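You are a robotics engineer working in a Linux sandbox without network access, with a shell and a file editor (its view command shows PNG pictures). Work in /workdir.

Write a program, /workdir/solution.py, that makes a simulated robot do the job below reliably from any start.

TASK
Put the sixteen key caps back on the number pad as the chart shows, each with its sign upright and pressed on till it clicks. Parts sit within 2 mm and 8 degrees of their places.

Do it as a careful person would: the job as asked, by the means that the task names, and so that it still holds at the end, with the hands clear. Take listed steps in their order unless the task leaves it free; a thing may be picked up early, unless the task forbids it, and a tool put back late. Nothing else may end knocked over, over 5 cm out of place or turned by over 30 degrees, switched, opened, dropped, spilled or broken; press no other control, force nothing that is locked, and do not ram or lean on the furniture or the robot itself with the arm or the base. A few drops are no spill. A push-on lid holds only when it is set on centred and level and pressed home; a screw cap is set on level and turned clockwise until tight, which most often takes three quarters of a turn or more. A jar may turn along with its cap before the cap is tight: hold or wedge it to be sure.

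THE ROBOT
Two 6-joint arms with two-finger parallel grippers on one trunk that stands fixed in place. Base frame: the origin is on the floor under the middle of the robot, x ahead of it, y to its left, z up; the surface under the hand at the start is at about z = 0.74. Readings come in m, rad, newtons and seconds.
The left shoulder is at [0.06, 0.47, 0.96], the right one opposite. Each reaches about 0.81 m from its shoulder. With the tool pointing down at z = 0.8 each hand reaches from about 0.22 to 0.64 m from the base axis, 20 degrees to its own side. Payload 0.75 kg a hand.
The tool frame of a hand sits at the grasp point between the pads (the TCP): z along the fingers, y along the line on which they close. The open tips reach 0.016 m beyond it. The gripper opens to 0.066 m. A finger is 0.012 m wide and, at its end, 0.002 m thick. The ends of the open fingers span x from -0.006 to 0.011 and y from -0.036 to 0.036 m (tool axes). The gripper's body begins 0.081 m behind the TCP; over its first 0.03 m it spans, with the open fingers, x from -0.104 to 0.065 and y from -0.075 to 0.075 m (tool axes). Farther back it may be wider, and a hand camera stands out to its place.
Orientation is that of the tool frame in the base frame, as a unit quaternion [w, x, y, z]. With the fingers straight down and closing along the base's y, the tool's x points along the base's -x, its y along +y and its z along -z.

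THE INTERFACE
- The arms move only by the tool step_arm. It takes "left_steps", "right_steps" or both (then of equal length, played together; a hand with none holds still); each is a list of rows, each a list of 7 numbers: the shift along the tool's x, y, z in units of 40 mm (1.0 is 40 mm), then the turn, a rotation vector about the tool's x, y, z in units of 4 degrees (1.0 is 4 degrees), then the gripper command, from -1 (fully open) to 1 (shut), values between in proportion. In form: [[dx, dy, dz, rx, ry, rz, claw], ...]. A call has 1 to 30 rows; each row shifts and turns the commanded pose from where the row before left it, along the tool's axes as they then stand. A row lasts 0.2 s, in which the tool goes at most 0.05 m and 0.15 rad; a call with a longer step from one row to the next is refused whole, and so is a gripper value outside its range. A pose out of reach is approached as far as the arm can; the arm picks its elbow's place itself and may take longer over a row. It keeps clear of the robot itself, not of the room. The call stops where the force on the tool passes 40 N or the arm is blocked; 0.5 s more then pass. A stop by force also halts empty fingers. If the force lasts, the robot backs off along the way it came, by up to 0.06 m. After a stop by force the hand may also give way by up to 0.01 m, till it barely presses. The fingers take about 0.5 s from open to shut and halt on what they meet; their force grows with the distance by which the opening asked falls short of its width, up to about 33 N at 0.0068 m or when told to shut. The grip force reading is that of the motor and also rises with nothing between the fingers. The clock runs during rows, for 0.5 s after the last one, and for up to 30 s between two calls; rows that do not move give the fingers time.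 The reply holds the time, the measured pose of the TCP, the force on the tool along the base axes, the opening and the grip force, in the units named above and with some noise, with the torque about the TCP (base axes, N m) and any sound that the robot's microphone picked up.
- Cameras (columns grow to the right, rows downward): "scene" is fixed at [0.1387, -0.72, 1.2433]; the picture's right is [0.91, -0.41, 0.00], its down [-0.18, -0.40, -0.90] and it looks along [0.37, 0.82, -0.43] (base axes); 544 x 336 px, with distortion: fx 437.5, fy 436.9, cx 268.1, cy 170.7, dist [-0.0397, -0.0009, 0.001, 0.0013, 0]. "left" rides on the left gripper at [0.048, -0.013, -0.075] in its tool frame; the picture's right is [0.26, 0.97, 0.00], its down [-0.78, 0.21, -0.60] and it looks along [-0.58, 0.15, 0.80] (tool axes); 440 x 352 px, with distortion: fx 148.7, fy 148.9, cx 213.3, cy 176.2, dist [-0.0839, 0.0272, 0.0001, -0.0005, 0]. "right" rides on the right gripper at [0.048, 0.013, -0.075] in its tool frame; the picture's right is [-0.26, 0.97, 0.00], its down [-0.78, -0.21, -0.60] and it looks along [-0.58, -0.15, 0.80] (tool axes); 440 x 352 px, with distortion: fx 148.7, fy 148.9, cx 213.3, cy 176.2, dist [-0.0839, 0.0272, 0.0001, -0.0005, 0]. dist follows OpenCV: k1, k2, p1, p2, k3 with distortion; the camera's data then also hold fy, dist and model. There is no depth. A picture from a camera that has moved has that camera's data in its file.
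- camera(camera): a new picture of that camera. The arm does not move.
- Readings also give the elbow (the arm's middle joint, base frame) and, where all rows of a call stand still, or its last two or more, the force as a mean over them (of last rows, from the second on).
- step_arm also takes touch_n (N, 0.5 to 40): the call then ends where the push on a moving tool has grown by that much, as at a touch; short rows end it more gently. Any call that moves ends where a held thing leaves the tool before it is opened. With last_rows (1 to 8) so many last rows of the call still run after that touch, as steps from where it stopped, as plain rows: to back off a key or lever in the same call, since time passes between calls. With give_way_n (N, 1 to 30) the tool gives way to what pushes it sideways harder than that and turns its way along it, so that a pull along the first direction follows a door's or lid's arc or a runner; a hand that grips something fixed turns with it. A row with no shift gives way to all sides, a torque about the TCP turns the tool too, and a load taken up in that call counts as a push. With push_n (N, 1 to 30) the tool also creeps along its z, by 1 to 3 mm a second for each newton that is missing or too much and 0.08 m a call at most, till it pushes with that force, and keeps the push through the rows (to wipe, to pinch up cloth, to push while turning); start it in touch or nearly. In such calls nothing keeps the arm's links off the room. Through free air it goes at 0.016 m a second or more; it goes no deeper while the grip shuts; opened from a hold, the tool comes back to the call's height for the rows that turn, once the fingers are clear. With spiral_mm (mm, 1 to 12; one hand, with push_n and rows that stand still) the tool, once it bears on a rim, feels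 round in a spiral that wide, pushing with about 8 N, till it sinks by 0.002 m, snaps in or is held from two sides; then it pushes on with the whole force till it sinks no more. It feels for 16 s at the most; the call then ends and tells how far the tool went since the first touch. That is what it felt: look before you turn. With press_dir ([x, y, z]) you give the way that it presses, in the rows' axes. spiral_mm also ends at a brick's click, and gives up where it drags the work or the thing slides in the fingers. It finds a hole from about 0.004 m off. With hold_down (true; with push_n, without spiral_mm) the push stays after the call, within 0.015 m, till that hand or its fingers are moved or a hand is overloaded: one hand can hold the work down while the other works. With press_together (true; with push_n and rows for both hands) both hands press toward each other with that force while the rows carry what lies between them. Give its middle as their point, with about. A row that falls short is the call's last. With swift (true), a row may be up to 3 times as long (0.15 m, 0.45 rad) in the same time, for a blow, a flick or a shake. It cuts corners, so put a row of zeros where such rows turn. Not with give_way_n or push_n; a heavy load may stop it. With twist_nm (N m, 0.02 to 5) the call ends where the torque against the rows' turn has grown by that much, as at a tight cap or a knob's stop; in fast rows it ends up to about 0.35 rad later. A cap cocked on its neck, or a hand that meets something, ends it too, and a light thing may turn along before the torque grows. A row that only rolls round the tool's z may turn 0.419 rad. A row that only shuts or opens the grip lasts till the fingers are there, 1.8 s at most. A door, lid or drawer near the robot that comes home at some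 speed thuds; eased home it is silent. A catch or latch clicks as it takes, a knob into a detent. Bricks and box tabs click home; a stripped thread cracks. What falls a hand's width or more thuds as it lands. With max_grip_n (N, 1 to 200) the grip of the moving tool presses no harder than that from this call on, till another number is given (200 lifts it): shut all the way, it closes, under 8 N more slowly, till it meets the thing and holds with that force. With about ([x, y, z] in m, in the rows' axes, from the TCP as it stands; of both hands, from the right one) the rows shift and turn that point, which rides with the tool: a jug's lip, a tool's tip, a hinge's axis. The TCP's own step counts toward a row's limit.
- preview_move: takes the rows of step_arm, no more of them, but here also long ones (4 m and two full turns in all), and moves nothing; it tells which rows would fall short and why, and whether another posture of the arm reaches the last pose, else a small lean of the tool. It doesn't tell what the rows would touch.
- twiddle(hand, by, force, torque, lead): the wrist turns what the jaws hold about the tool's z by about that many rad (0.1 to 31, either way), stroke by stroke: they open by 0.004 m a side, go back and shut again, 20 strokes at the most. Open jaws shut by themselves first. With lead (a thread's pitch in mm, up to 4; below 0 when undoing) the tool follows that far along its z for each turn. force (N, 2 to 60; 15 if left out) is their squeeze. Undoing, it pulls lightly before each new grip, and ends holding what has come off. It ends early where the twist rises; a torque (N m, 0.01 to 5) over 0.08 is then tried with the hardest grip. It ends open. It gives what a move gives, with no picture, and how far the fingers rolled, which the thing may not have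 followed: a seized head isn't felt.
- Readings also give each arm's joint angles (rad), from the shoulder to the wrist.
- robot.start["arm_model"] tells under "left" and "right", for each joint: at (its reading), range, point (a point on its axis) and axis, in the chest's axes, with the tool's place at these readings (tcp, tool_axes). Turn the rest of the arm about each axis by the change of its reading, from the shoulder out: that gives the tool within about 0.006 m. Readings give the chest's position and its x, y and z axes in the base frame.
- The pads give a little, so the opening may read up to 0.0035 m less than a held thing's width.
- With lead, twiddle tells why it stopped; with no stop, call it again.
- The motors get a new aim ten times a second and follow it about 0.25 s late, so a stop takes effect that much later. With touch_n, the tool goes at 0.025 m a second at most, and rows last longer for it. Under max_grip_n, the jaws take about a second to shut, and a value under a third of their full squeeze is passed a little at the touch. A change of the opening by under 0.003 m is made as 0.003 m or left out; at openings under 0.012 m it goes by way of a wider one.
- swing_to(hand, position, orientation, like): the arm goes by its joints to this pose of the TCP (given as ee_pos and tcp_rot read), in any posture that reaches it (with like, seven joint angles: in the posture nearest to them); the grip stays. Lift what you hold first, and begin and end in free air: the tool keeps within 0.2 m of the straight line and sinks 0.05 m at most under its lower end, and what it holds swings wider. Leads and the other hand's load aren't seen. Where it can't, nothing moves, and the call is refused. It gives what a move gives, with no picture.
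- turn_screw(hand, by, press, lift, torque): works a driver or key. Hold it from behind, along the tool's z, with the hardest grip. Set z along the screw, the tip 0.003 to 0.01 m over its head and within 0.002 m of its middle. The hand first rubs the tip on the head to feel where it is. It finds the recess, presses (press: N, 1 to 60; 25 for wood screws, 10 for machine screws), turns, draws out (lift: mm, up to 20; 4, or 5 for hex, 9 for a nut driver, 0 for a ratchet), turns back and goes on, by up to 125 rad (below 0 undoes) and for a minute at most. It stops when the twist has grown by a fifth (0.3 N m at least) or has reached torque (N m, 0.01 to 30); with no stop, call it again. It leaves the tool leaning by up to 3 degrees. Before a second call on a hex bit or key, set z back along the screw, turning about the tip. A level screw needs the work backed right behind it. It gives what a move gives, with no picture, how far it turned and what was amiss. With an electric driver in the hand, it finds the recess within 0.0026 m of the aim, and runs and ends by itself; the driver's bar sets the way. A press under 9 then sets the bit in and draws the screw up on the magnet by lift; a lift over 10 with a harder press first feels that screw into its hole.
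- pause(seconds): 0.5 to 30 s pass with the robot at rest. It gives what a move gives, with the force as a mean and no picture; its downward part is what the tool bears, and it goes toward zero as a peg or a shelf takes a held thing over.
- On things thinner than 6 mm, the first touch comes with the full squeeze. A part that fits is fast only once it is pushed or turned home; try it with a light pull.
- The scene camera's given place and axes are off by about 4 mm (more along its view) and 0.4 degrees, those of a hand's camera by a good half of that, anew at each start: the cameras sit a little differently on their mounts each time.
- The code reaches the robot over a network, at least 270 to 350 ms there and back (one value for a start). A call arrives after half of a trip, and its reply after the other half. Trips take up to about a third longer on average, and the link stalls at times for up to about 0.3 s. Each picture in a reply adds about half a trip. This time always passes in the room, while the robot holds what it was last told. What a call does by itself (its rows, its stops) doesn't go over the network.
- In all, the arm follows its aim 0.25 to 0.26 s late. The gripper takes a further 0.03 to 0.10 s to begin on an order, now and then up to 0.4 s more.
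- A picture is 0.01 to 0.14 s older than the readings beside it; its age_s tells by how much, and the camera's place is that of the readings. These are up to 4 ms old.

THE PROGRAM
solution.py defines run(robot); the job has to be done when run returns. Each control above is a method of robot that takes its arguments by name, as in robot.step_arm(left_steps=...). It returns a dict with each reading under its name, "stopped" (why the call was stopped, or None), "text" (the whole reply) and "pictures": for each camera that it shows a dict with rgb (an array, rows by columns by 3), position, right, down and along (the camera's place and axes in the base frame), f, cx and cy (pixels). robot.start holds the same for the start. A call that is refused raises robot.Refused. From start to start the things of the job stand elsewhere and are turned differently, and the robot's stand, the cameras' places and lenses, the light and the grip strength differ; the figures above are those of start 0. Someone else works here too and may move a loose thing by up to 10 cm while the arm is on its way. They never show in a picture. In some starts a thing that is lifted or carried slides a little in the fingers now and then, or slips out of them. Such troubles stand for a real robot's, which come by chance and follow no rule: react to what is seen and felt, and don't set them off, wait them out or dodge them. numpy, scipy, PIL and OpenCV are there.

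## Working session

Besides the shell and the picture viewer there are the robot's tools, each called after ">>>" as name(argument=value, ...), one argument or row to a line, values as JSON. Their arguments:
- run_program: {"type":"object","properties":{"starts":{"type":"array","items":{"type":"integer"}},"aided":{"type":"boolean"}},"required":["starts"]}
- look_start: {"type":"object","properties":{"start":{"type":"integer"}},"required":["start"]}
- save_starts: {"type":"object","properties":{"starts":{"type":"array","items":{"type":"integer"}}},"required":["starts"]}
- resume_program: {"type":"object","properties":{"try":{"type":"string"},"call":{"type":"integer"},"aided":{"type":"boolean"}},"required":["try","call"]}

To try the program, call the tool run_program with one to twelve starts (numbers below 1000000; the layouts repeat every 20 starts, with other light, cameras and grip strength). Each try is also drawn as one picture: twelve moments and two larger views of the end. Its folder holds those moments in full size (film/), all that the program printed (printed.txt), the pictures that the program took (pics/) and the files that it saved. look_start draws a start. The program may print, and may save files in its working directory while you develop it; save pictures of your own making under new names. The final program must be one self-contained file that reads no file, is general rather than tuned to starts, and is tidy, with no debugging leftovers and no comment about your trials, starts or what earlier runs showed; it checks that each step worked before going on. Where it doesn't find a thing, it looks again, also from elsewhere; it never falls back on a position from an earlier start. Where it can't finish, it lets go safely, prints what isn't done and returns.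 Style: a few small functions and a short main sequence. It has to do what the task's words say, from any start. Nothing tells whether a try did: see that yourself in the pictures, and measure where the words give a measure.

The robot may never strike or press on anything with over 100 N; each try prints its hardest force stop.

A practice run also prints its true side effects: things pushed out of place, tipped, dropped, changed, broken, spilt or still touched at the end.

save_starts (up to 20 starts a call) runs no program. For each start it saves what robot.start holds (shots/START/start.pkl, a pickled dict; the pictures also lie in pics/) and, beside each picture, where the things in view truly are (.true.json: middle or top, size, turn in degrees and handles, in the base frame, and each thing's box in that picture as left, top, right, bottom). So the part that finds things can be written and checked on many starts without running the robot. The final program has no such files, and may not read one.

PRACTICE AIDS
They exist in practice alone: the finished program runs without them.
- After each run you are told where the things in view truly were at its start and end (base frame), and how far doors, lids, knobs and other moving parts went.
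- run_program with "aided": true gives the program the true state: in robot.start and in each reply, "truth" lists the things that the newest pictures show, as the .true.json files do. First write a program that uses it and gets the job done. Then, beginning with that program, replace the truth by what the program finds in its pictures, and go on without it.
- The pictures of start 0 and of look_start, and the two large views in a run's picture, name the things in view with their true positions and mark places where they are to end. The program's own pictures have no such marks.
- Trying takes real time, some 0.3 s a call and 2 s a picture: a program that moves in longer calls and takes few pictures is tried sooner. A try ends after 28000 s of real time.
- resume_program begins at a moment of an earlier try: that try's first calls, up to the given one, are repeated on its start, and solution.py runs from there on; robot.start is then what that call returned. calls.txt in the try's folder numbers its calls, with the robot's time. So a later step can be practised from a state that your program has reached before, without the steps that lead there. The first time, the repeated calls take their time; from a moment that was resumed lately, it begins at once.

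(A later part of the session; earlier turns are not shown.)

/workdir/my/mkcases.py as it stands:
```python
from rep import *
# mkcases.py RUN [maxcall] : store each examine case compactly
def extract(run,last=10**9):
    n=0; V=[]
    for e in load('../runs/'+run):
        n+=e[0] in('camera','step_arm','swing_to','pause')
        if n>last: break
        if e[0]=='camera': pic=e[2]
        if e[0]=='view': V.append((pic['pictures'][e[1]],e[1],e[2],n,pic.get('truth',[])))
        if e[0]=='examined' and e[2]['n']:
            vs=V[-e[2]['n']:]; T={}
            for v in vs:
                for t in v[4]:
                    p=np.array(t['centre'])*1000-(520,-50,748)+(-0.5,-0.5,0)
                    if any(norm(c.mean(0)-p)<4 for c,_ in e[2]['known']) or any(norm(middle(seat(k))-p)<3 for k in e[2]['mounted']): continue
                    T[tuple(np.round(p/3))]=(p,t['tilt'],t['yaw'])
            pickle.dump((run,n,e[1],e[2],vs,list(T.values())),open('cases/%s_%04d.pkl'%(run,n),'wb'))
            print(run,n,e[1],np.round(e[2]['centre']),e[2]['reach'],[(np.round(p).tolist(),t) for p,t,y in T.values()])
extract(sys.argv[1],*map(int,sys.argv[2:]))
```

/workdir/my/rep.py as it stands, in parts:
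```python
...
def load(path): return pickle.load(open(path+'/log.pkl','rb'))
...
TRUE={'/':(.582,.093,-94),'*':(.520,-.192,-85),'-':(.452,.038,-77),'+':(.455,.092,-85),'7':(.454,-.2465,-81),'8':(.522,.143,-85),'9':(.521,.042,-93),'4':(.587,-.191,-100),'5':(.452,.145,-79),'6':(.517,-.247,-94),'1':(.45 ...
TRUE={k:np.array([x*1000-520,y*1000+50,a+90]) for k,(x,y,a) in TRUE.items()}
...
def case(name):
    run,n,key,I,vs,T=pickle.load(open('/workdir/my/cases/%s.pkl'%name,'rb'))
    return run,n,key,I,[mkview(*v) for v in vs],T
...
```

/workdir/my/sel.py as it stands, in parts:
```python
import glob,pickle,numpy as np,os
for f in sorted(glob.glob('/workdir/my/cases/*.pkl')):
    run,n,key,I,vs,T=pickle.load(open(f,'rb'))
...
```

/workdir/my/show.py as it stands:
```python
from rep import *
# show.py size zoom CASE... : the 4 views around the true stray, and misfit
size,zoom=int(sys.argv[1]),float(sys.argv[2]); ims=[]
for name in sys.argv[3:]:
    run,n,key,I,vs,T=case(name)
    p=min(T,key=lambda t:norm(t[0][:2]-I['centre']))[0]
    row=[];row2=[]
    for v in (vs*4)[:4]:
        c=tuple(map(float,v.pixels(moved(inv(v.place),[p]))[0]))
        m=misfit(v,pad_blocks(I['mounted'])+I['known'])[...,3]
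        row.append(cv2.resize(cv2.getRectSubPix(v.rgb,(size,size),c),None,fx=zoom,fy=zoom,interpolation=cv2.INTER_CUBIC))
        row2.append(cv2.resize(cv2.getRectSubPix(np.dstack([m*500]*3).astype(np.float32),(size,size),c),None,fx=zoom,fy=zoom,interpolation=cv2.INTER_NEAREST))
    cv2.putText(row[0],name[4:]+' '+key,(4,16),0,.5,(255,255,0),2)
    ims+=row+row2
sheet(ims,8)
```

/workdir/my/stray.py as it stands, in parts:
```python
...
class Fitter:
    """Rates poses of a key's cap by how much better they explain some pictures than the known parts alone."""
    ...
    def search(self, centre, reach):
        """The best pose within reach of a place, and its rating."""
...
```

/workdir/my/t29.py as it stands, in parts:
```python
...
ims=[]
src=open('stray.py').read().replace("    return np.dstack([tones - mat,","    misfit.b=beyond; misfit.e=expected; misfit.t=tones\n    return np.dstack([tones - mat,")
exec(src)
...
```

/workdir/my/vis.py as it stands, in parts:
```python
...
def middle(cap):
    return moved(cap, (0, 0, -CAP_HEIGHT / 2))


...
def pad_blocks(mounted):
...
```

>>> run_program(
  starts=[21,22,23,24,25,26,27,28],
  aided=true,
)

```text
start 21: the program ran to its end; ended at 913 s after 393 calls; force stops 0; side effects: none; picture: runs/027_start21/film.png
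truly, at the start (base frame, m): key cap middle [0.582, 0.093, 0.753], turned -94.0 degrees; key cap middle [0.52, -0.192, 0.753], turned -85.0 degrees; key cap middle [0.452, 0.038, 0.753], turned -77.0 degrees; key cap middle [0.455, 0.092, 0.753], turned -85.0 degrees; key cap middle [0.454, -0.246, 0.753], turned -81.0 degrees; key cap middle [0.522, 0.143, 0.753], turned -85.0 degrees; key cap middle [0.521, 0.042, 0.753], turned -93.0 degrees; key cap middle [0.587, -0.191, 0.753], turned -100.0 degrees; key cap middle [0.452, 0.145, 0.753], turned -79.0 degrees; key cap middle [0.517, -0.247, 0.753], turned -94.0 degrees; key cap middle [0.457, -0.194, 0.753], turned -86.0 degrees; key cap middle [0.523, -0.142, 0.753], turned -79.0 degrees; key cap middle [0.453, -0.141, 0.753], turned -80.0 degrees; key cap middle [0.517, 0.096, 0.753], turned -90.0 degrees; key cap middle [0.584, 0.043, 0.753], turned -91.0 degrees; key cap middle [0.586, -0.142, 0.753], turned -96.0 degrees
truly, at the end (base frame, m): key cap middle [0.559, -0.04, 0.773], turned -90.0 degrees; key cap middle [0.559, -0.059, 0.773], turned -90.0 degrees; key cap middle [0.559, -0.078, 0.773], turned -90.0 degrees; key cap middle [0.53, -0.078, 0.773], turned -90.0 degrees; key cap middle [0.54, -0.021, 0.773], turned -90.0 degrees; key cap middle [0.54, -0.04, 0.773], turned -90.0 degrees; key cap middle [0.521, 0.042, 0.753], turned -93.0 degrees; key cap middle [0.587, -0.19, 0.753], turned -100.0 degrees; key cap middle [0.453, 0.145, 0.753], turned -79.0 degrees; key cap middle [0.518, -0.246, 0.753], turned -94.0 degrees; key cap middle [0.457, -0.194, 0.753], turned -86.0 degrees; key cap middle [0.523, -0.141, 0.753], turned -79.0 degrees; key cap middle [0.454, -0.14, 0.753],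 turned -80.0 degrees; key cap middle [0.482, -0.031, 0.773], turned -91.0 degrees; key cap middle [0.584, 0.043, 0.753], turned -91.0 degrees; key cap middle [0.492, -0.078, 0.773], turned -90.0 degrees
Key /: dropped on purpose
Key -: dropped on purpose
Key -: no place on the mat is free and in reach
Key -: no place on the mat is free and in reach
Key -: no place on the mat is free and in reach
Key 8: dropped on purpose
Key +: stopped in row 14 (left hand): the held thing left the tool; the commanded pose is now the measured one
Not done: 9 4 5 6 1 2 3 Del
real 1524 cpu 360

start 22: the program ran to its end; ended at 1003 s after 505 calls; force stops 0; side effects: none; picture: runs/027_start22/film.png
truly, at the start (base frame, m): key cap middle [0.582, 0.093, 0.753], turned -94.0 degrees; key cap middle [0.52, -0.192, 0.753], turned -85.0 degrees; key cap middle [0.452, 0.038, 0.753], turned -77.0 degrees; key cap middle [0.455, 0.092, 0.753], turned -85.0 degrees; key cap middle [0.454, -0.247, 0.753], turned -81.0 degrees; key cap middle [0.522, 0.143, 0.753], turned -85.0 degrees; key cap middle [0.521, 0.042, 0.753], turned -93.0 degrees; key cap middle [0.587, -0.191, 0.753], turned -100.0 degrees; key cap middle [0.452, 0.145, 0.753], turned -79.0 degrees; key cap middle [0.517, -0.247, 0.753], turned -94.0 degrees; key cap middle [0.457, -0.194, 0.753], turned -86.0 degrees; key cap middle [0.523, -0.142, 0.753], turned -79.0 degrees; key cap middle [0.453, -0.141, 0.753], turned -80.0 degrees; key cap middle [0.518, 0.096, 0.753], turned -90.0 degrees; key cap middle [0.584, 0.043, 0.753], turned -91.0 degrees; key cap middle [0.586, -0.142, 0.753], turned -96.0 degrees
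truly, at the end (base frame, m): key cap middle [0.558, -0.04, 0.773], turned -90.0 degrees; key cap middle [0.558, -0.059, 0.773], turned -90.0 degrees; key cap middle [0.558, -0.078, 0.773], turned -89.0 degrees; key cap middle [0.53, -0.078, 0.773], turned -89.0 degrees; key cap middle [0.539, -0.021, 0.773], turned -90.0 degrees; key cap middle [0.539, -0.04, 0.773], turned -89.0 degrees; key cap middle [0.521, 0.042, 0.753], turned -93.0 degrees; key cap middle [0.587, -0.191, 0.753], turned -100.0 degrees; key cap middle [0.453, 0.145, 0.753], turned -79.0 degrees; key cap middle [0.518, -0.246, 0.753], turned -94.0 degrees; key cap middle [0.457, -0.194, 0.753], turned -86.0 degrees; key cap middle [0.523, -0.141, 0.753], turned -79.0 degrees; key cap middle [0.454, -0.14, 0.753], turned -80.0 degrees; key cap middle [0.482, -0.03, 0.773], turned -90.0 degrees; key cap middle [0.584, 0.043, 0.753], turned -91.0 degrees; key cap middle [0.492, -0.078, 0.773], turned -89.0 degrees
Key *: dropped on purpose
Key -: the cap does not click onto its stem
Key 7: dropped on purpose
Key 8: dropped on purpose
Key +: dropped on purpose
Not done: 9 4 5 6 1 2 3 Del
real 1470 cpu 197

start 23: the program ran to its end; ended at 540 s after 296 calls; force stops 0; side effects: none; picture: runs/027_start23/film.png
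truly, at the start (base frame, m): key cap middle [0.582, 0.093, 0.753], turned -94.0 degrees; key cap middle [0.52, -0.192, 0.753], turned -85.0 degrees; key cap middle [0.452, 0.038, 0.753], turned -77.0 degrees; key cap middle [0.455, 0.092, 0.753], turned -85.0 degrees; key cap middle [0.454, -0.247, 0.753], turned -81.0 degrees; key cap middle [0.522, 0.143, 0.753], turned -85.0 degrees; key cap middle [0.521, 0.042, 0.753], turned -93.0 degrees; key cap middle [0.587, -0.191, 0.753], turned -100.0 degrees; key cap middle [0.452, 0.145, 0.753], turned -79.0 degrees; key cap middle [0.517, -0.247, 0.753], turned -94.0 degrees; key cap middle [0.457, -0.194, 0.753], turned -86.0 degrees; key cap middle [0.523, -0.142, 0.753], turned -79.0 degrees; key cap middle [0.453, -0.141, 0.753], turned -80.0 degrees; key cap middle [0.518, 0.096, 0.753], turned -90.0 degrees; key cap middle [0.584, 0.043, 0.753], turned -91.0 degrees; key cap middle [0.586, -0.142, 0.753], turned -96.0 degrees
truly, at the end (base frame, m): key cap middle [0.558, -0.04, 0.773], turned -90.0 degrees; key cap middle [0.558, -0.059, 0.773], turned -90.0 degrees; key cap middle [0.558, -0.078, 0.773], turned -90.0 degrees; key cap middle [0.53, -0.078, 0.773], turned -90.0 degrees; key cap middle [0.539, -0.021, 0.773], turned -90.0 degrees; key cap middle [0.539, -0.04, 0.773], turned -90.0 degrees; key cap middle [0.521, 0.042, 0.753], turned -93.0 degrees; key cap middle [0.587, -0.191, 0.753], turned -100.0 degrees; key cap middle [0.453, 0.145, 0.753], turned -79.0 degrees; key cap middle [0.518, -0.246, 0.753], turned -94.0 degrees; key cap middle [0.457, -0.194, 0.753], turned -86.0 degrees; key cap middle [0.523, -0.141, 0.753], turned -79.0 degrees; key cap middle [0.454, -0.14, 0.753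], turned -80.0 degrees; key cap middle [0.482, -0.031, 0.773], turned -90.0 degrees; key cap middle [0.584, 0.043, 0.753], turned -91.0 degrees; key cap middle [0.492, -0.078, 0.773], turned -90.0 degrees
Key 8: dropped on purpose
Key +: dropped on purpose
Not done: 9 4 5 6 1 2 3 Del
real 809 cpu 66

start 24: the program ran to its end; ended at 1100 s after 495 calls; force stops 0; side effects: none; picture: runs/027_start24/film.png
truly, at the start (base frame, m): key cap middle [0.582, 0.093, 0.753], turned -94.0 degrees; key cap middle [0.52, -0.192, 0.753], turned -85.0 degrees; key cap middle [0.452, 0.038, 0.753], turned -77.0 degrees; key cap middle [0.455, 0.092, 0.753], turned -85.0 degrees; key cap middle [0.454, -0.247, 0.753], turned -81.0 degrees; key cap middle [0.522, 0.143, 0.753], turned -85.0 degrees; key cap middle [0.521, 0.042, 0.753], turned -93.0 degrees; key cap middle [0.587, -0.191, 0.753], turned -100.0 degrees; key cap middle [0.452, 0.145, 0.753], turned -79.0 degrees; key cap middle [0.517, -0.247, 0.753], turned -94.0 degrees; key cap middle [0.457, -0.194, 0.753], turned -86.0 degrees; key cap middle [0.523, -0.142, 0.753], turned -79.0 degrees; key cap middle [0.453, -0.141, 0.753], turned -80.0 degrees; key cap middle [0.518, 0.096, 0.753], turned -90.0 degrees; key cap middle [0.584, 0.043, 0.753], turned -91.0 degrees; key cap middle [0.586, -0.142, 0.753], turned -96.0 degrees
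truly, at the end (base frame, m): key cap middle [0.558, -0.04, 0.773], turned -90.0 degrees; key cap middle [0.558, -0.059, 0.773], turned -90.0 degrees; key cap middle [0.558, -0.078, 0.773], turned -89.0 degrees; key cap middle [0.53, -0.078, 0.773], turned -90.0 degrees; key cap middle [0.539, -0.021, 0.773], turned -90.0 degrees; key cap middle [0.539, -0.04, 0.773], turned -90.0 degrees; key cap middle [0.521, 0.043, 0.753], turned -93.0 degrees; key cap middle [0.587, -0.19, 0.753], turned -100.0 degrees; key cap middle [0.453, 0.146, 0.753], turned -79.0 degrees; key cap middle [0.518, -0.246, 0.753], turned -94.0 degrees; key cap middle [0.457, -0.193, 0.753], turned -86.0 degrees; key cap middle [0.523, -0.141, 0.753], turned -79.0 degrees; key cap middle [0.454, -0.14, 0.753], turned -80.0 degrees; key cap middle [0.482, -0.031, 0.773], turned -90.0 degrees; key cap middle [0.584, 0.043, 0.753], turned -91.0 degrees; key cap middle [0.492, -0.078, 0.773], turned -90.0 degrees
Key -: dropped on purpose
Key 7: dropped on purpose
Key 8: dropped on purpose
Key +: dropped on purpose
Key 0: dropped on purpose
Not done: 9 4 5 6 1 2 3 Del
real 1571 cpu 208

start 25: the program ran to its end; ended at 1001 s after 446 calls; force stops 0; side effects: none; picture: runs/027_start25/film.png
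truly, at the start (base frame, m): key cap middle [0.582, 0.093, 0.753], turned -94.0 degrees; key cap middle [0.52, -0.192, 0.753], turned -85.0 degrees; key cap middle [0.452, 0.038, 0.753], turned -77.0 degrees; key cap middle [0.455, 0.092, 0.753], turned -85.0 degrees; key cap middle [0.454, -0.247, 0.753], turned -81.0 degrees; key cap middle [0.522, 0.143, 0.753], turned -85.0 degrees; key cap middle [0.521, 0.042, 0.753], turned -93.0 degrees; key cap middle [0.587, -0.191, 0.753], turned -100.0 degrees; key cap middle [0.452, 0.145, 0.753], turned -79.0 degrees; key cap middle [0.517, -0.247, 0.753], turned -94.0 degrees; key cap middle [0.457, -0.194, 0.753], turned -86.0 degrees; key cap middle [0.523, -0.142, 0.753], turned -79.0 degrees; key cap middle [0.453, -0.141, 0.753], turned -80.0 degrees; key cap middle [0.518, 0.096, 0.753], turned -90.0 degrees; key cap middle [0.584, 0.043, 0.753], turned -91.0 degrees; key cap middle [0.586, -0.142, 0.753], turned -96.0 degrees
truly, at the end (base frame, m): key cap middle [0.559, -0.04, 0.773], turned -91.0 degrees; key cap middle [0.559, -0.059, 0.773], turned -90.0 degrees; key cap middle [0.559, -0.078, 0.773], turned -90.0 degrees; key cap middle [0.53, -0.078, 0.773], turned -91.0 degrees; key cap middle [0.54, -0.021, 0.773], turned -91.0 degrees; key cap middle [0.54, -0.04, 0.773], turned -90.0 degrees; key cap middle [0.522, 0.043, 0.753], turned -93.0 degrees; key cap middle [0.587, -0.19, 0.753], turned -100.0 degrees; key cap middle [0.453, 0.146, 0.753], turned -79.0 degrees; key cap middle [0.518, -0.246, 0.753], turned -94.0 degrees; key cap middle [0.457, -0.193, 0.753], turned -86.0 degrees; key cap middle [0.523, -0.141, 0.753], turned -79.0 degrees; key cap middle [0.454, -0.14, 0.753],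 turned -80.0 degrees; key cap middle [0.482, -0.031, 0.773], turned -90.0 degrees; key cap middle [0.585, 0.043, 0.753], turned -91.0 degrees; key cap middle [0.492, -0.078, 0.773], turned -91.0 degrees
Key /: dropped on purpose
Key +: dropped on purpose
Key Enter: dropped on purpose
Not done: 9 4 5 6 1 2 3 Del
real 1442 cpu 228

start 26: the program ran to its end; ended at 780 s after 390 calls; force stops 0; side effects: none; picture: runs/027_start26/film.png
truly, at the start (base frame, m): key cap middle [0.582, 0.093, 0.753], turned -94.0 degrees; key cap middle [0.52, -0.192, 0.753], turned -85.0 degrees; key cap middle [0.452, 0.038, 0.753], turned -77.0 degrees; key cap middle [0.455, 0.092, 0.753], turned -85.0 degrees; key cap middle [0.454, -0.247, 0.753], turned -81.0 degrees; key cap middle [0.522, 0.143, 0.753], turned -85.0 degrees; key cap middle [0.521, 0.042, 0.753], turned -93.0 degrees; key cap middle [0.587, -0.191, 0.753], turned -100.0 degrees; key cap middle [0.452, 0.145, 0.753], turned -79.0 degrees; key cap middle [0.517, -0.247, 0.753], turned -94.0 degrees; key cap middle [0.457, -0.194, 0.753], turned -86.0 degrees; key cap middle [0.523, -0.142, 0.753], turned -79.0 degrees; key cap middle [0.453, -0.141, 0.753], turned -80.0 degrees; key cap middle [0.518, 0.096, 0.753], turned -90.0 degrees; key cap middle [0.584, 0.043, 0.753], turned -91.0 degrees; key cap middle [0.586, -0.142, 0.753], turned -96.0 degrees
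truly, at the end (base frame, m): key cap middle [0.558, -0.04, 0.773], turned -89.0 degrees; key cap middle [0.558, -0.059, 0.773], turned -89.0 degrees; key cap middle [0.558, -0.078, 0.773], turned -89.0 degrees; key cap middle [0.53, -0.078, 0.773], turned -92.0 degrees; key cap middle [0.539, -0.021, 0.773], turned -89.0 degrees; key cap middle [0.539, -0.04, 0.773], turned -93.0 degrees; key cap middle [0.521, 0.042, 0.753], turned -93.0 degrees; key cap middle [0.587, -0.19, 0.753], turned -100.0 degrees; key cap middle [0.453, 0.145, 0.753], turned -79.0 degrees; key cap middle [0.518, -0.246, 0.753], turned -94.0 degrees; key cap middle [0.457, -0.194, 0.753], turned -86.0 degrees; key cap middle [0.523, -0.141, 0.753], turned -79.0 degrees; key cap middle [0.454, -0.14, 0.753], turned -80.0 degrees; key cap middle [0.482, -0.031, 0.773], turned -90.0 degrees; key cap middle [0.584, 0.043, 0.753], turned -91.0 degrees; key cap middle [0.492, -0.078, 0.773], turned -90.0 degrees
Key /: dropped on purpose
Key /: stopped in row 3 (right hand): the held thing left the tool; the commanded pose is now the measured one
Key /: stopped in row 3 (right hand): the held thing left the tool; the commanded pose is now the measured one
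Key 8: dropped on purpose
Key +: dropped on purpose
Not done: 9 4 5 6 1 2 3 Del
real 1139 cpu 144

start 27: the program ran to its end; ended at 1280 s after 556 calls; force stops 0; side effects: none; picture: runs/027_start27/film.png
truly, at the start (base frame, m): key cap middle [0.582, 0.093, 0.753], turned -94.0 degrees; key cap middle [0.52, -0.192, 0.753], turned -85.0 degrees; key cap middle [0.452, 0.038, 0.753], turned -77.0 degrees; key cap middle [0.455, 0.092, 0.753], turned -85.0 degrees; key cap middle [0.454, -0.247, 0.753], turned -81.0 degrees; key cap middle [0.522, 0.143, 0.753], turned -85.0 degrees; key cap middle [0.521, 0.042, 0.753], turned -93.0 degrees; key cap middle [0.587, -0.191, 0.753], turned -100.0 degrees; key cap middle [0.452, 0.145, 0.753], turned -79.0 degrees; key cap middle [0.517, -0.247, 0.753], turned -94.0 degrees; key cap middle [0.457, -0.194, 0.753], turned -86.0 degrees; key cap middle [0.523, -0.142, 0.753], turned -79.0 degrees; key cap middle [0.453, -0.141, 0.753], turned -80.0 degrees; key cap middle [0.518, 0.096, 0.753], turned -90.0 degrees; key cap middle [0.584, 0.043, 0.753], turned -91.0 degrees; key cap middle [0.586, -0.142, 0.753], turned -96.0 degrees
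truly, at the end (base frame, m): key cap middle [0.558, -0.04, 0.773], turned -90.0 degrees; key cap middle [0.558, -0.059, 0.773], turned -90.0 degrees; key cap middle [0.558, -0.079, 0.773], turned -90.0 degrees; key cap middle [0.53, -0.078, 0.773], turned -90.0 degrees; key cap middle [0.539, -0.021, 0.773], turned -91.0 degrees; key cap middle [0.539, -0.04, 0.773], turned -90.0 degrees; key cap middle [0.521, 0.042, 0.753], turned -93.0 degrees; key cap middle [0.587, -0.191, 0.753], turned -100.0 degrees; key cap middle [0.453, 0.145, 0.753], turned -79.0 degrees; key cap middle [0.518, -0.246, 0.753], turned -94.0 degrees; key cap middle [0.457, -0.194, 0.753], turned -86.0 degrees; key cap middle [0.523, -0.141, 0.753], turned -79.0 degrees; key cap middle [0.454, -0.141, 0.753], turned -80.0 degrees; key cap middle [0.482, -0.031, 0.773], turned -90.0 degrees; key cap middle [0.584, 0.043, 0.753], turned -91.0 degrees; key cap middle [0.656, -0.095, 0.753], turned -106.0 degrees
Key /: dropped on purpose
Key *: dropped on purpose
Key *: stopped in row 4 (right hand): the held thing left the tool; the commanded pose is now the measured one
Key *: the fingers do not hold the cap
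Key *: no grip is free and in reach
Key *: no grip is free and in reach
Key *: no grip is free and in reach
Key 8: dropped on purpose
Key +: dropped on purpose
Key Enter: no grip is free and in reach
Key Enter: no grip is free and in reach
Key Enter: no grip is free and in reach
Key Enter: no grip is free and in reach
Key Enter: no grip is free and in reach
Key Enter: no grip is free and in reach
Not done: 9 4 5 6 1 2 3 Del Enter
real 1909 cpu 370

start 28: the program ran to its end; ended at 3168 s after 1301 calls; force stops 0; side effects: keys plus is still touched; picture: runs/027_start28/film.png
truly, at the start (base frame, m): key cap middle [0.582, 0.093, 0.753], turned -94.0 degrees; key cap middle [0.52, -0.192, 0.753], turned -85.0 degrees; key cap middle [0.452, 0.038, 0.753], turned -77.0 degrees; key cap middle [0.455, 0.092, 0.753], turned -85.0 degrees; key cap middle [0.454, -0.246, 0.753], turned -81.0 degrees; key cap middle [0.522, 0.143, 0.753], turned -85.0 degrees; key cap middle [0.521, 0.042, 0.753], turned -93.0 degrees; key cap middle [0.587, -0.191, 0.753], turned -100.0 degrees; key cap middle [0.452, 0.145, 0.753], turned -79.0 degrees; key cap middle [0.517, -0.247, 0.753], turned -94.0 degrees; key cap middle [0.457, -0.194, 0.753], turned -86.0 degrees; key cap middle [0.523, -0.142, 0.753], turned -79.0 degrees; key cap middle [0.453, -0.141, 0.753], turned -80.0 degrees; key cap middle [0.517, 0.096, 0.753], turned -90.0 degrees; key cap middle [0.584, 0.043, 0.753], turned -91.0 degrees; key cap middle [0.586, -0.142, 0.753], turned -96.0 degrees
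truly, at the end (base frame, m): key cap middle [0.559, -0.04, 0.773], turned -90.0 degrees; key cap middle [0.544, -0.074, 0.769], turned -90.0 degrees; key cap middle [0.559, -0.078, 0.773], turned -90.0 degrees; key cap middle [0.529, -0.078, 0.782], turned -90.0 degrees; key cap middle [0.54, -0.021, 0.773], turned -89.0 degrees; key cap middle [0.54, -0.04, 0.773], turned -90.0 degrees; key cap middle [0.521, 0.043, 0.753], turned -93.0 degrees; key cap middle [0.587, -0.19, 0.753], turned -100.0 degrees; key cap middle [0.493, 0.164, 0.753], turned -97.0 degrees; key cap middle [0.518, -0.246, 0.753], turned -94.0 degrees; key cap middle [0.457, -0.193, 0.753], turned -86.0 degrees; key cap middle [0.523, -0.141, 0.753], turned -79.0 degrees; key cap middle [0.454, -0.14, 0.753], turned -80.0 degrees; key cap middle [0.483, -0.03, 0.773], turned -89.0 degrees; key cap middle [0.584, 0.043, 0.753], turned -91.0 degrees; key cap middle [0.492, -0.078, 0.773], turned -89.0 degrees
Key *: dropped on purpose
Key *: its cap is nowhere to be seen
Key *: its cap is nowhere to be seen
Key *: its cap is nowhere to be seen
Key +: dropped on purpose
Key +: the cap does not come down on its stem
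Key +: the cap does not come down on its stem
Key +: the cap does not come down on its stem
Key 0: dropped on purpose
Key *: its cap is nowhere to be seen
Key *: its cap is nowhere to be seen
Key *: its cap is nowhere to be seen
STOPPED budget
real 4699 cpu 1005
```

```bash
cd /workdir/my; for s in 21 22 23 24 25 26 27; do python mkcases.py 027_start$s > /dev/null; done; python mkcases.py 027_start28 330 | head -8; for s in 21 26 27; do echo "== $s"; grep -E "DROP|TROUBLE|examine|stray|home|REPLY|REFUSED|harder|forget" ../runs/027_start$s/notes.txt | cut -c1-200 | head -40; done; grep -E "DROP|TROUBLE|examine" ../runs/027_start28/notes.txt | head -12
```

```text
027_start28 75 * [ 36. -19.] 100 [([20.0, -28.0, 21.0], 99)]
027_start28 83 * [0 0] 100 [([20.0, -28.0, 21.0], 99)]
027_start28 133 * [ -40 -130] 100 [([20.0, -28.0, 21.0], 99)]
027_start28 142 * [-40 130] 100 [([20.0, -28.0, 21.0], 99)]
027_start28 151 * [-130    0] 100 [([20.0, -28.0, 21.0], 99)]
027_start28 159 * [  70 -120] 100 [([20.0, -28.0, 21.0], 99)]
027_start28 167 * [ 14. -22.] 30 [([20.0, -28.0, 21.0], 99)]
027_start28 176 * [ 70 120] 100 [([20.0, -28.0, 21.0], 99)]
== 21
[23] DROP / at=[-13.77  84.15  44.  ] speed=52.09
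[23] TROUBLE / dropped on purpose
[38] examine / centre=[-29.2  72.2] at=[ 2.38 96.41 15.  ] tilt=5.85 rating=39.57
[47] examine / centre=[ 2.38 96.41] at=[ 2.15 96.19 15.41] tilt=3.14 rating=18.59
[47] stray / arm=left hand=[ -0.16   0.   -35.  ] tip=[ 2.15 96.19 13.41] width=18.0 opening=32.0 room=13.2 spot=[-85.    25.     5.03] tilt=0.22
[115] DROP - at=[-29.91  43.67  44.  ] speed=34.54
[115] TROUBLE - dropped on purpose
[127] examine - centre=[-18.56  30.61] at=[-34.16  89.15   9.18] tilt=101.53 rating=39.6
[136] examine - centre=[-34.16  89.15] at=[-33.84  86.95   7.75] tilt=86.58 rating=46.88
[136] TROUBLE - no place on the mat is free and in reach
[144] examine - centre=[-30.69  83.08] at=[-33.99  87.48   7.98] tilt=89.03 rating=49.9
[144] TROUBLE - no place on the mat is free and in reach
[152] examine - centre=[-30.8   83.63] at=[-34.19  87.45   8.06] tilt=89.44 rating=49.31
[152] TROUBLE - no place on the mat is free and in reach
[194] DROP 8 at=[-44.65  17.32  52.92] speed=77.53
[194] TROUBLE 8 dropped on purpose
[206] examine 8 centre=[-15.79  16.69] at=[-67.47  24.63   4.94] tilt=176.99 rating=76.14
[214] examine 8 centre=[-67.47  24.63] at=[-68.04  24.93   5.06] tilt=0.37 rating=105.1
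[238] REPLY step_arm None stopped in row 14 (left hand): the held thing left the tool; the commanded pose is now the measured one
[238] TROUBLE + stopped in row 14 (left hand): the held thing left the tool; the commanded pose is now the measured one
[251] examine + centre=[-85.18  -1.76] at=[-86.84  -1.22   5.4 ] tilt=0.97 rating=187.78
[324] examine - centre=[-31.13  83.5 ] at=[-34.06  86.98   8.43] tilt=89.92 rating=47.87
[324] stray - arm=left hand=[-51.15   0.   -25.  ] tip=[-34.06  86.98   6.43] width=18.0 opening=32.0 room=6.9 spot=[-85.   130.     9.79] tilt=78.92
[354] examine - centre=[-88.15 126.24] at=[-84.86 129.13   8.69] tilt=98.46 rating=59.26
[354] stray - arm=right hand=[ 47.89  -0.   -35.  ] tip=[-84.86 129.13   6.69] width=18.0 opening=32.0 room=9.7 spot=[ -35.   -130.      8.17] tilt=23.48
== 26
[44] DROP / at=[-19.    17.86  44.  ] speed=12.6
[44] TROUBLE / dropped on purpose
[56] examine / centre=[-14.83  16.58] at=[-27.56  18.59  25.5 ] tilt=31.81 rating=31.18
[56] stray / arm=right hand=[ -0.88   0.   -35.  ] tip=[-27.56  18.59  23.5 ] width=18.0 opening=32.0 room=4.59 spot=[-85.    25.     5.03] tilt=0.19
[70] REPLY step_arm None stopped in row 3 (right hand): the held thing left the tool; the commanded pose is now the measured one
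[70] TROUBLE / stopped in row 3 (right hand): the held thing left the tool; the commanded pose is now the measured one
[82] examine / centre=[-59.23  21.42] at=[-26.5    5.41  24.62] tilt=46.65 rating=35.71
[90] examine / centre=[-26.5    5.41] at=[-26.46   5.39  24.23] tilt=44.28 rating=27.21
[90] stray / arm=right hand=[ 52.32 -15.   -35.  ] tip=[-28.29   3.01  25.93] width=18.0 opening=23.0 room=2.62 spot=[-85.    -0.     5.06] tilt=0.35
[100] REPLY step_arm None stopped in row 3 (right hand): the held thing left the tool; the commanded pose is now the measured one
[100] TROUBLE / stopped in row 3 (right hand): the held thing left the tool; the commanded pose is now the measured one
[112] examine / centre=[-29.01   1.88] at=[-27.2    5.26  23.71] tilt=48.95 rating=27.94
[120] examine / centre=[-27.2    5.26] at=[-27.41   5.35  23.82] tilt=47.59 rating=26.83
[120] stray / arm=right hand=[ 52.55   0.   -35.  ] tip=[-27.41   5.35  25.52] width=18.01 opening=32.01 room=2.47 spot=[-85.   -25.     5.03] tilt=0.15
[242] DROP 8 at=[-24.82  15.33  44.  ] speed=1.42
[242] TROUBLE 8 dropped on purpose
[254] examine 8 centre=[-22.98  16.54] at=[-40.64  75.89   4.71] tilt=178.61 rating=82.76
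[263] examine 8 centre=[-40.64  75.89] at=[-40.72  76.18   5.2 ] tilt=0.91 rating=111.67
[305] DROP + at=[-72.06  90.62  44.  ] speed=44.63
[305] TROUBLE + dropped on purpose
[318] examine + centre=[-76.55  73.72] at=[-66.99 101.09   4.74] tilt=1.55 rating=161.57
== 27
[25] DROP / at=[-60.12  46.28  44.06] speed=49.53
[25] TROUBLE / dropped on purpose
[38] examine / centre=[-75.83  35.82] at=[-44.59  60.12   5.25] tilt=5.91 rating=75.8
[46] examine / centre=[-44.59  60.12] at=[-45.14  59.98   5.24] tilt=1.42 rating=81.01
[78] forget at=[ 66.36 -90.75] fit=0.0
[87] DROP * at=[ 24.95 -51.36  44.  ] speed=2.61
[87] TROUBLE * dropped on purpose
[99] examine * centre=[ 26.87 -50.38] at=[112.39 -51.29   4.66] tilt=168.29 rating=62.09
[107] examine * centre=[112.39 -51.29] at=[112.59 -50.82   5.  ] tilt=0.84 rating=62.45
[107] stray * arm=right hand=[  4.  -0. -35.] tip=[112.59 -50.82   5.  ] width=18.04 opening=32.04 room=2.39 spot=[-85.    25.     5.08] tilt=0.47
[121] REPLY step_arm None stopped in row 4 (right hand): the held thing left the tool; the commanded pose is now the measured one
[121] TROUBLE * stopped in row 4 (right hand): the held thing left the tool; the commanded pose is now the measured one
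[133] examine * centre=[111.15 -51.53] at=[110.97 -52.26   4.93] tilt=0.14 rating=61.54
[133] stray * arm=right hand=[ 64.96   0.   -35.  ] tip=[110.97 -52.26   2.93] width=18.03 opening=32.03 room=5.94 spot=[-85.  25.   5.] tilt=0.01
[167] TROUBLE * the fingers do not hold the cap
[180] examine * centre=[111.49 -52.49] at=[126.72 -42.62   5.12] tilt=173.39 rating=55.02
[180] TROUBLE * no grip is free and in reach
[188] examine * centre=[126.56 -43.17] at=[127.04 -42.1    4.79] tilt=1.71 rating=54.69
[188] TROUBLE * no grip is free and in reach
[196] examine * centre=[126.89 -42.06] at=[126.47 -42.03   5.02] tilt=0.26 rating=54.26
[196] TROUBLE * no grip is free and in reach
[254] DROP 8 at=[-9.91 13.57 48.26] speed=31.34
[254] TROUBLE 8 dropped on purpose
[266] examine 8 centre=[0.55 9.07] at=[-19.05  21.11  26.  ] tilt=137.88 rating=70.35
[266] stray 8 arm=left hand=[-91.73   0.   -35.  ] tip=[-19.05  21.11  26.  ] width=18.0 opening=32.0 room=2.91 spot=[-85.    90.     9.84] tilt=78.15
[296] examine 8 centre=[-81.85  93.75] at=[-83.93  93.21   7.68] tilt=99.01 rating=71.27
[296] stray 8 arm=left hand=[-126.71    0.    -35.  ] tip=[-83.93  93.21   5.68] width=18.0 opening=32.0 room=8.69 spot=[-85.    75.     8.23] tilt=24.01
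[347] forget at=[ 25.05 -72.58] fit=0.37
[369] DROP + at=[-17.77 -20.66  48.43] speed=54.42
[369] TROUBLE + dropped on purpose
[381] examine + centre=[  2.09 -30.13] at=[-34.59 -13.24  26.83] tilt=30.97 rating=41.03
[389] examine + centre=[-34.59 -13.24] at=[-33.95 -11.59  26.83] tilt=33.53 rating=51.46
[389] stray + arm=right hand=[-30.51  -0.   -35.  ] tip=[-33.95 -11.59  26.83] width=37.05 opening=51.05 room=3.74 spot=[  -0.   -170.      9.03] tilt=32.26
[464] forget at=[ 28.43 -74.88] fit=0.33
[472] TROUBLE Enter no grip is free and in reach
[472] TROUBLE Enter no grip is free and in reach
[472] TROUBLE Enter no grip is free and in reach
[480] examine * centre=[126.45 -42.03] at=[ 25.94 -71.42   8.02] tilt=99.35 rating=40.54
[488] examine * centre=[ 25.94 -71.42] at=[ 25.89 -71.48   8.14] tilt=97.14 rating=50.59
[488] stray * arm=right hand=[ 88.71   0.   -25.  ] tip=[ 25.89 -71.48   6.14] width=18.0 opening=32.0 room=5.35 spot=[ -35.   -170.      9.32] tilt=86.14
[63] DROP * at=[ 34.53 -19.31  44.  ] speed=7.12
[63] TROUBLE * dropped on purpose
[75] examine * centre=[ 36.39 -18.51] at=[ -52.37 -113.65    5.03] tilt=179.8 rating=-0.17
[83] examine * centre=[0 0] at=[ 21.23 -27.9   21.1 ] tilt=100.43 rating=-8.08
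[133] examine * centre=[ -40 -130] at=[ 21.86 -26.78  22.1 ] tilt=111.26 rating=5.9
[142] examine * centre=[-40 130] at=[-119.74   72.      5.67] tilt=114.33 rating=-11.01
[151] examine * centre=[-130    0] at=[-134.76  -46.      5.33] tilt=106.5 rating=-7.66
[159] examine * centre=[  70 -120] at=[ 13.81 -21.6   25.3 ] tilt=35.19 rating=9.01
[167] examine * centre=[ 13.81 -21.6 ] at=[ 22.17 -27.2   20.96] tilt=108.61 rating=-10.21
[176] examine * centre=[ 70 120] at=[ -0.44 210.84  12.74] tilt=50.84 rating=-0.83
[185] examine * centre=[90  0] at=[ 21.06 -27.11  21.19] tilt=94.68 rating=5.68
[193] examine * centre=[   0 -230] at=[  77.91 -266.66    5.79] tilt=119.3 rating=-11.82
```

```bash
cd /workdir/my; python show.py 90 2.4 027_start28_0075 027_start28_0083 027_start28_0167 027_start27_0099 027_start27_0488; cat > movers.py <<'E'
from rep import *
import glob
for run in sorted(glob.glob('../runs/01[45]_*')+glob.glob('../runs/026_start[34578]')+glob.glob('../runs/02[7-9]_*')):
    L=load(run); n=0; seen=set(); found=[]
    for e in L:
        n+=e[0] in('camera','step_arm','swing_to','pause')
        if e[0]=='note' and e[1][0] in('cap','stray'): pass
        if e[0]=='note' and e[1][0] in ('forget',): found.append(('forget',n,np.round(e[2]['at']).tolist()))
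        if e[0]=='note' and e[1][0]=='cap' and e[1][1] not in seen:
            k=e[1][1]; seen.add(k); at=e[2]['at']; d=at[:2]-TRUE[k][:2]
            if norm(d)>5: found.append((k,n,TRUE[k].round().tolist(),np.round(at[[0,1,5]]).tolist(),round(norm(d))))
    print(run[8:],[f for f in found if f[0]!='forget'])
E
timeout 500 python movers.py
```

```text
014_start3 [('5', 185, [-68.0, 195.0, 11.0], [-25.0, 192.0, 17.0], 43)]
014_start4 []
014_start5 []
014_start6 []
014_start7 []
014_start8 []
015_start10 []
015_start11 []
015_start12 []
015_start13 [('+', 246, [-65.0, 142.0, 5.0], [-44.0, 120.0, 0.0], 30)]
015_start14 []
015_start15 []
015_start16 []
015_start17 []
015_start18 []
015_start19 [('+', 247, [-65.0, 142.0, 5.0], [-41.0, 89.0, 0.0], 58)]
015_start20 []
015_start9 []
026_start3 [('9', 208, [1.0, 92.0, -3.0], [15.0, 66.0, -8.0], 30)]
026_start4 []
026_start5 []
026_start7 []
026_start8 []
027_start21 []
027_start22 []
027_start23 []
027_start24 []
027_start25 []
027_start26 []
027_start27 []
027_start28 []
```

View /workdir/my/a.png

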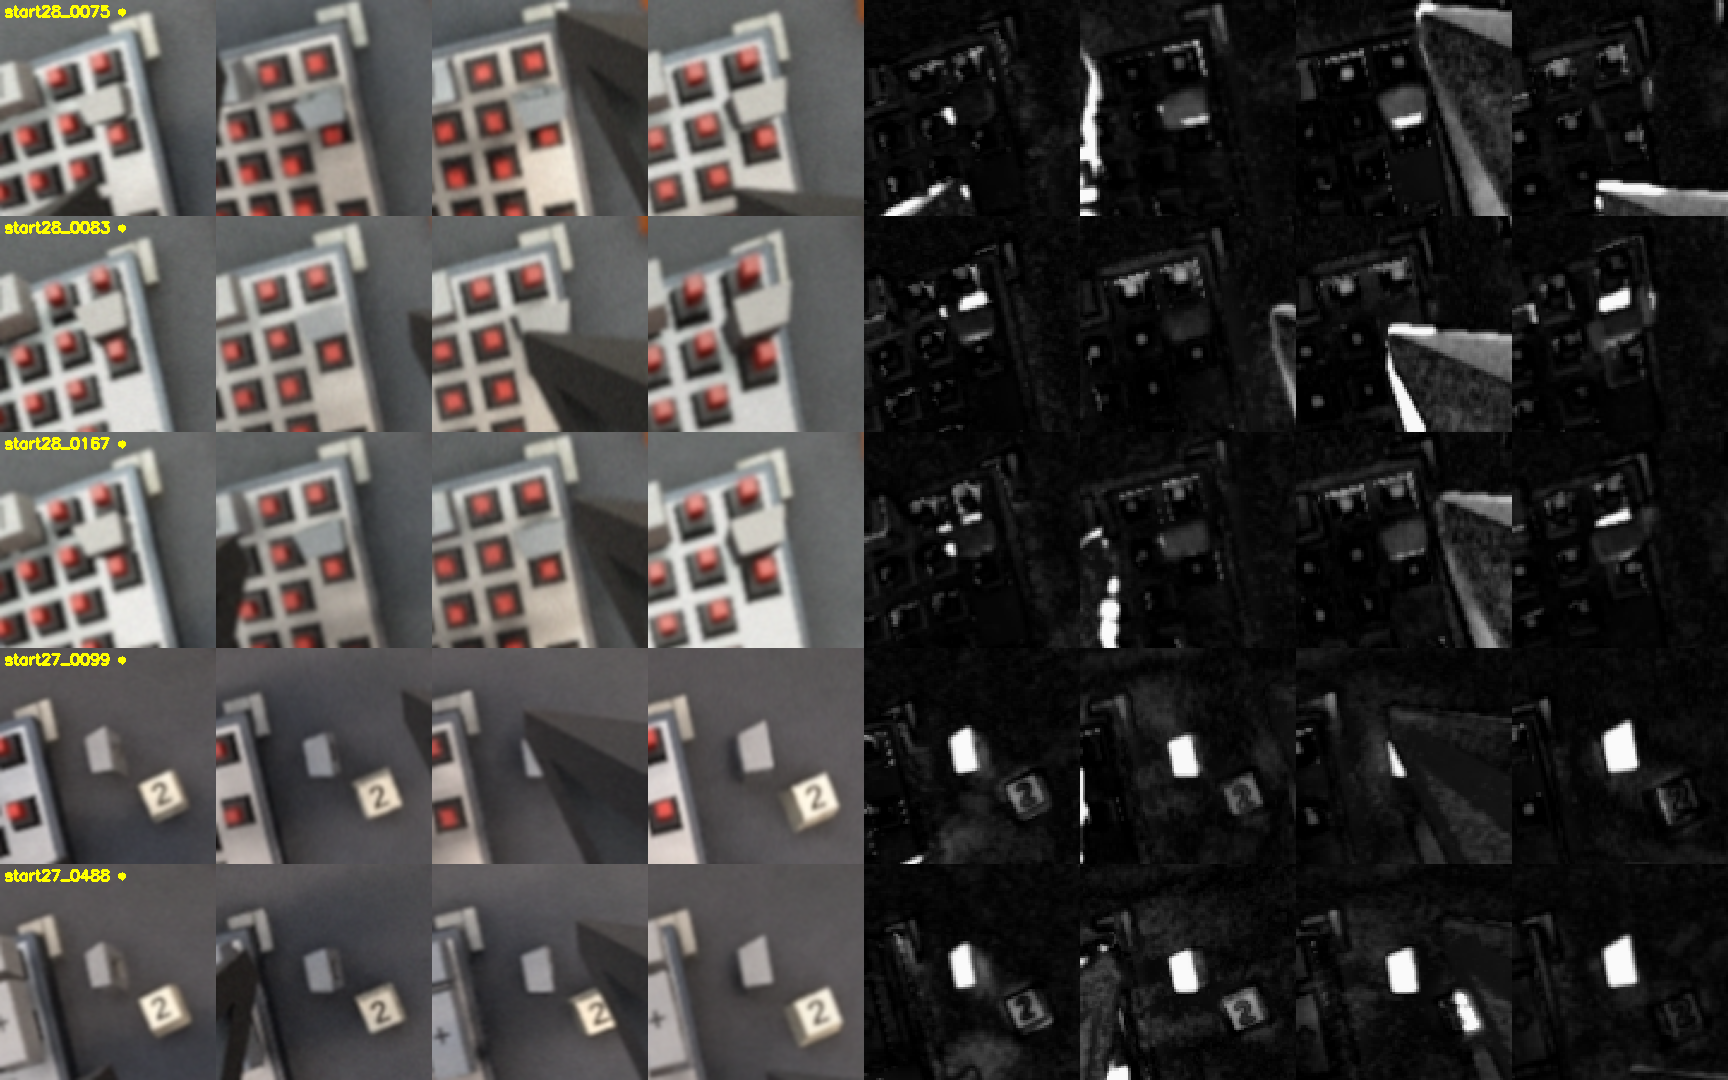

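```bash
cd /workdir/my; cat > t36.py <<'E'
import rep
from rep import *
from multiprocessing import Pool
import os,glob
def tilt(p): return round(np.degrees(np.arccos(np.clip(p[2,2],-1,1))))
src=open('stray.py').read()
for a,b in eval(sys.argv[1]):
    assert a in src,a
    src=src.replace(a,b)
exec(src,rep.__dict__)
pos=[];neg=[]
for f in sorted(glob.glob('cases/*.pkl')):
    run,n,key,I,vs,T=pickle.load(open(f,'rb')); c=np.array(I['centre']); name=os.path.basename(f)[:-4]
    if abs(c).max()>45 : continue
    on=[t for t in T if abs(t[0][0])<68 and abs(t[0][1])<62]
    if on and key in ('/','*','-','+','Del') and all(abs(t[0][0])<50 and abs(t[0][1])<42 for t in on): pos.append(name)
    elif not on: neg.append(name)
def one(name):
    _,n,key,I,vs,T=case(name)
    F=rep.Fitter(vs,pad_blocks(I['mounted'])+I['known'],key if name in pos else '*'); pose,r=F.search((0,0),44); m=middle(pose)
    near=[t for t in T if norm(t[0]-m)<6]
    if name in neg: return '%.0f'%r
    return '%s:%s%.0f%s'%(name[9:],key,r,'(%.1f,%d)'%(norm(m-near[0][0]),tilt(pose)-near[0][1]) if near else 'MISS')
cv2.setNumThreads(1)
with Pool(2) as P:
    print(*P.map(one,pos)); print('neg',*P.map(one,neg[:16]))
E
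export OMP_NUM_THREADS=1; timeout 280 python t36.py "[]"; timeout 280 python t36.py "[('(seen[..., 3] - clutter[:, None, None])','(seen[..., 3] - clutter[:, None, None] * (abs(seen[..., 4] - PLATE) > 1))')]"
```

```text
4_0086:-13(2.3,10) 4_0102:-24(1.3,7) 4_0212:-19(1.5,7) 5_0185:-11(1.7,-4) 5_0201:-15(2.0,-7) 5_0277:-28(2.2,-2) 6_0048:/22(1.3,-5) 6_0056:/23(1.1,-3) 6_0072:/23(1.0,-6) 7_0086:-25(2.7,-2) 7_0102:-38(2.2,2) 7_0129:-49(2.4,2) 8_0172:-21(1.7,6) 8_0180:-35(0.6,2) 8_0191:-34(1.0,2) 22_0081:*46(1.2,-2) 22_0145:-16(0.3,5) 22_0153:-21(0.4,5) 25_0067:/28(1.1,6) 25_0075:/37(1.7,3) 26_0056:/31(1.7,4) 26_0090:/27(0.9,2) 26_0112:/28(1.6,2) 26_0120:/27(1.4,1) 27_0381:+41(1.0,-3) 27_0389:+52(1.0,0) 28_0075:*-5(1.0,5) 28_0083:*-8(0.7,1) 28_0167:*-10(1.5,9) 28_0229:*-4(1.0,3) 28_0237:*-9(0.3,0) 28_0321:*-0MISS
neg -4 -7 -16 -29 -16 -25 -13 -16 -15 -22 -9 -10 -13 -11 -35 -9
4_0086:-22(1.8,12) 4_0102:-32(1.4,7) 4_0212:-30(1.5,7) 5_0185:-24(1.8,-3) 5_0201:-30(2.3,-4) 5_0277:-41(2.0,1) 6_0048:/28(1.1,-3) 6_0056:/29(1.1,-2) 6_0072:/30(1.2,-6) 7_0086:-31(2.6,-2) 7_0102:-44(2.2,2) 7_0129:-56(2.1,1) 8_0172:-28(1.0,8) 8_0180:-44(0.8,2) 8_0191:-43(1.0,2) 22_0081:*56(1.1,-2) 22_0145:-32(0.4,5) 22_0153:-39(0.3,4) 25_0067:/36(1.8,7) 25_0075:/47(1.6,0) 26_0056:/40(1.6,5) 26_0090:/37(0.9,1) 26_0112:/39(1.6,1) 26_0120:/38(1.2,2) 27_0381:+65(1.4,-3) 27_0389:+78(1.2,1) 28_0075:*12(1.0,3) 28_0083:*7(0.6,1) 28_0167:*7(1.4,8) 28_0229:*13(1.0,3) 28_0237:*6(1.8,10) 28_0321:*8(1.3,6)
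neg -4 -7 -17 -23 -5 -17 -13 -16 -15 -23 -9 -12 -13 -11 -24 -9
```

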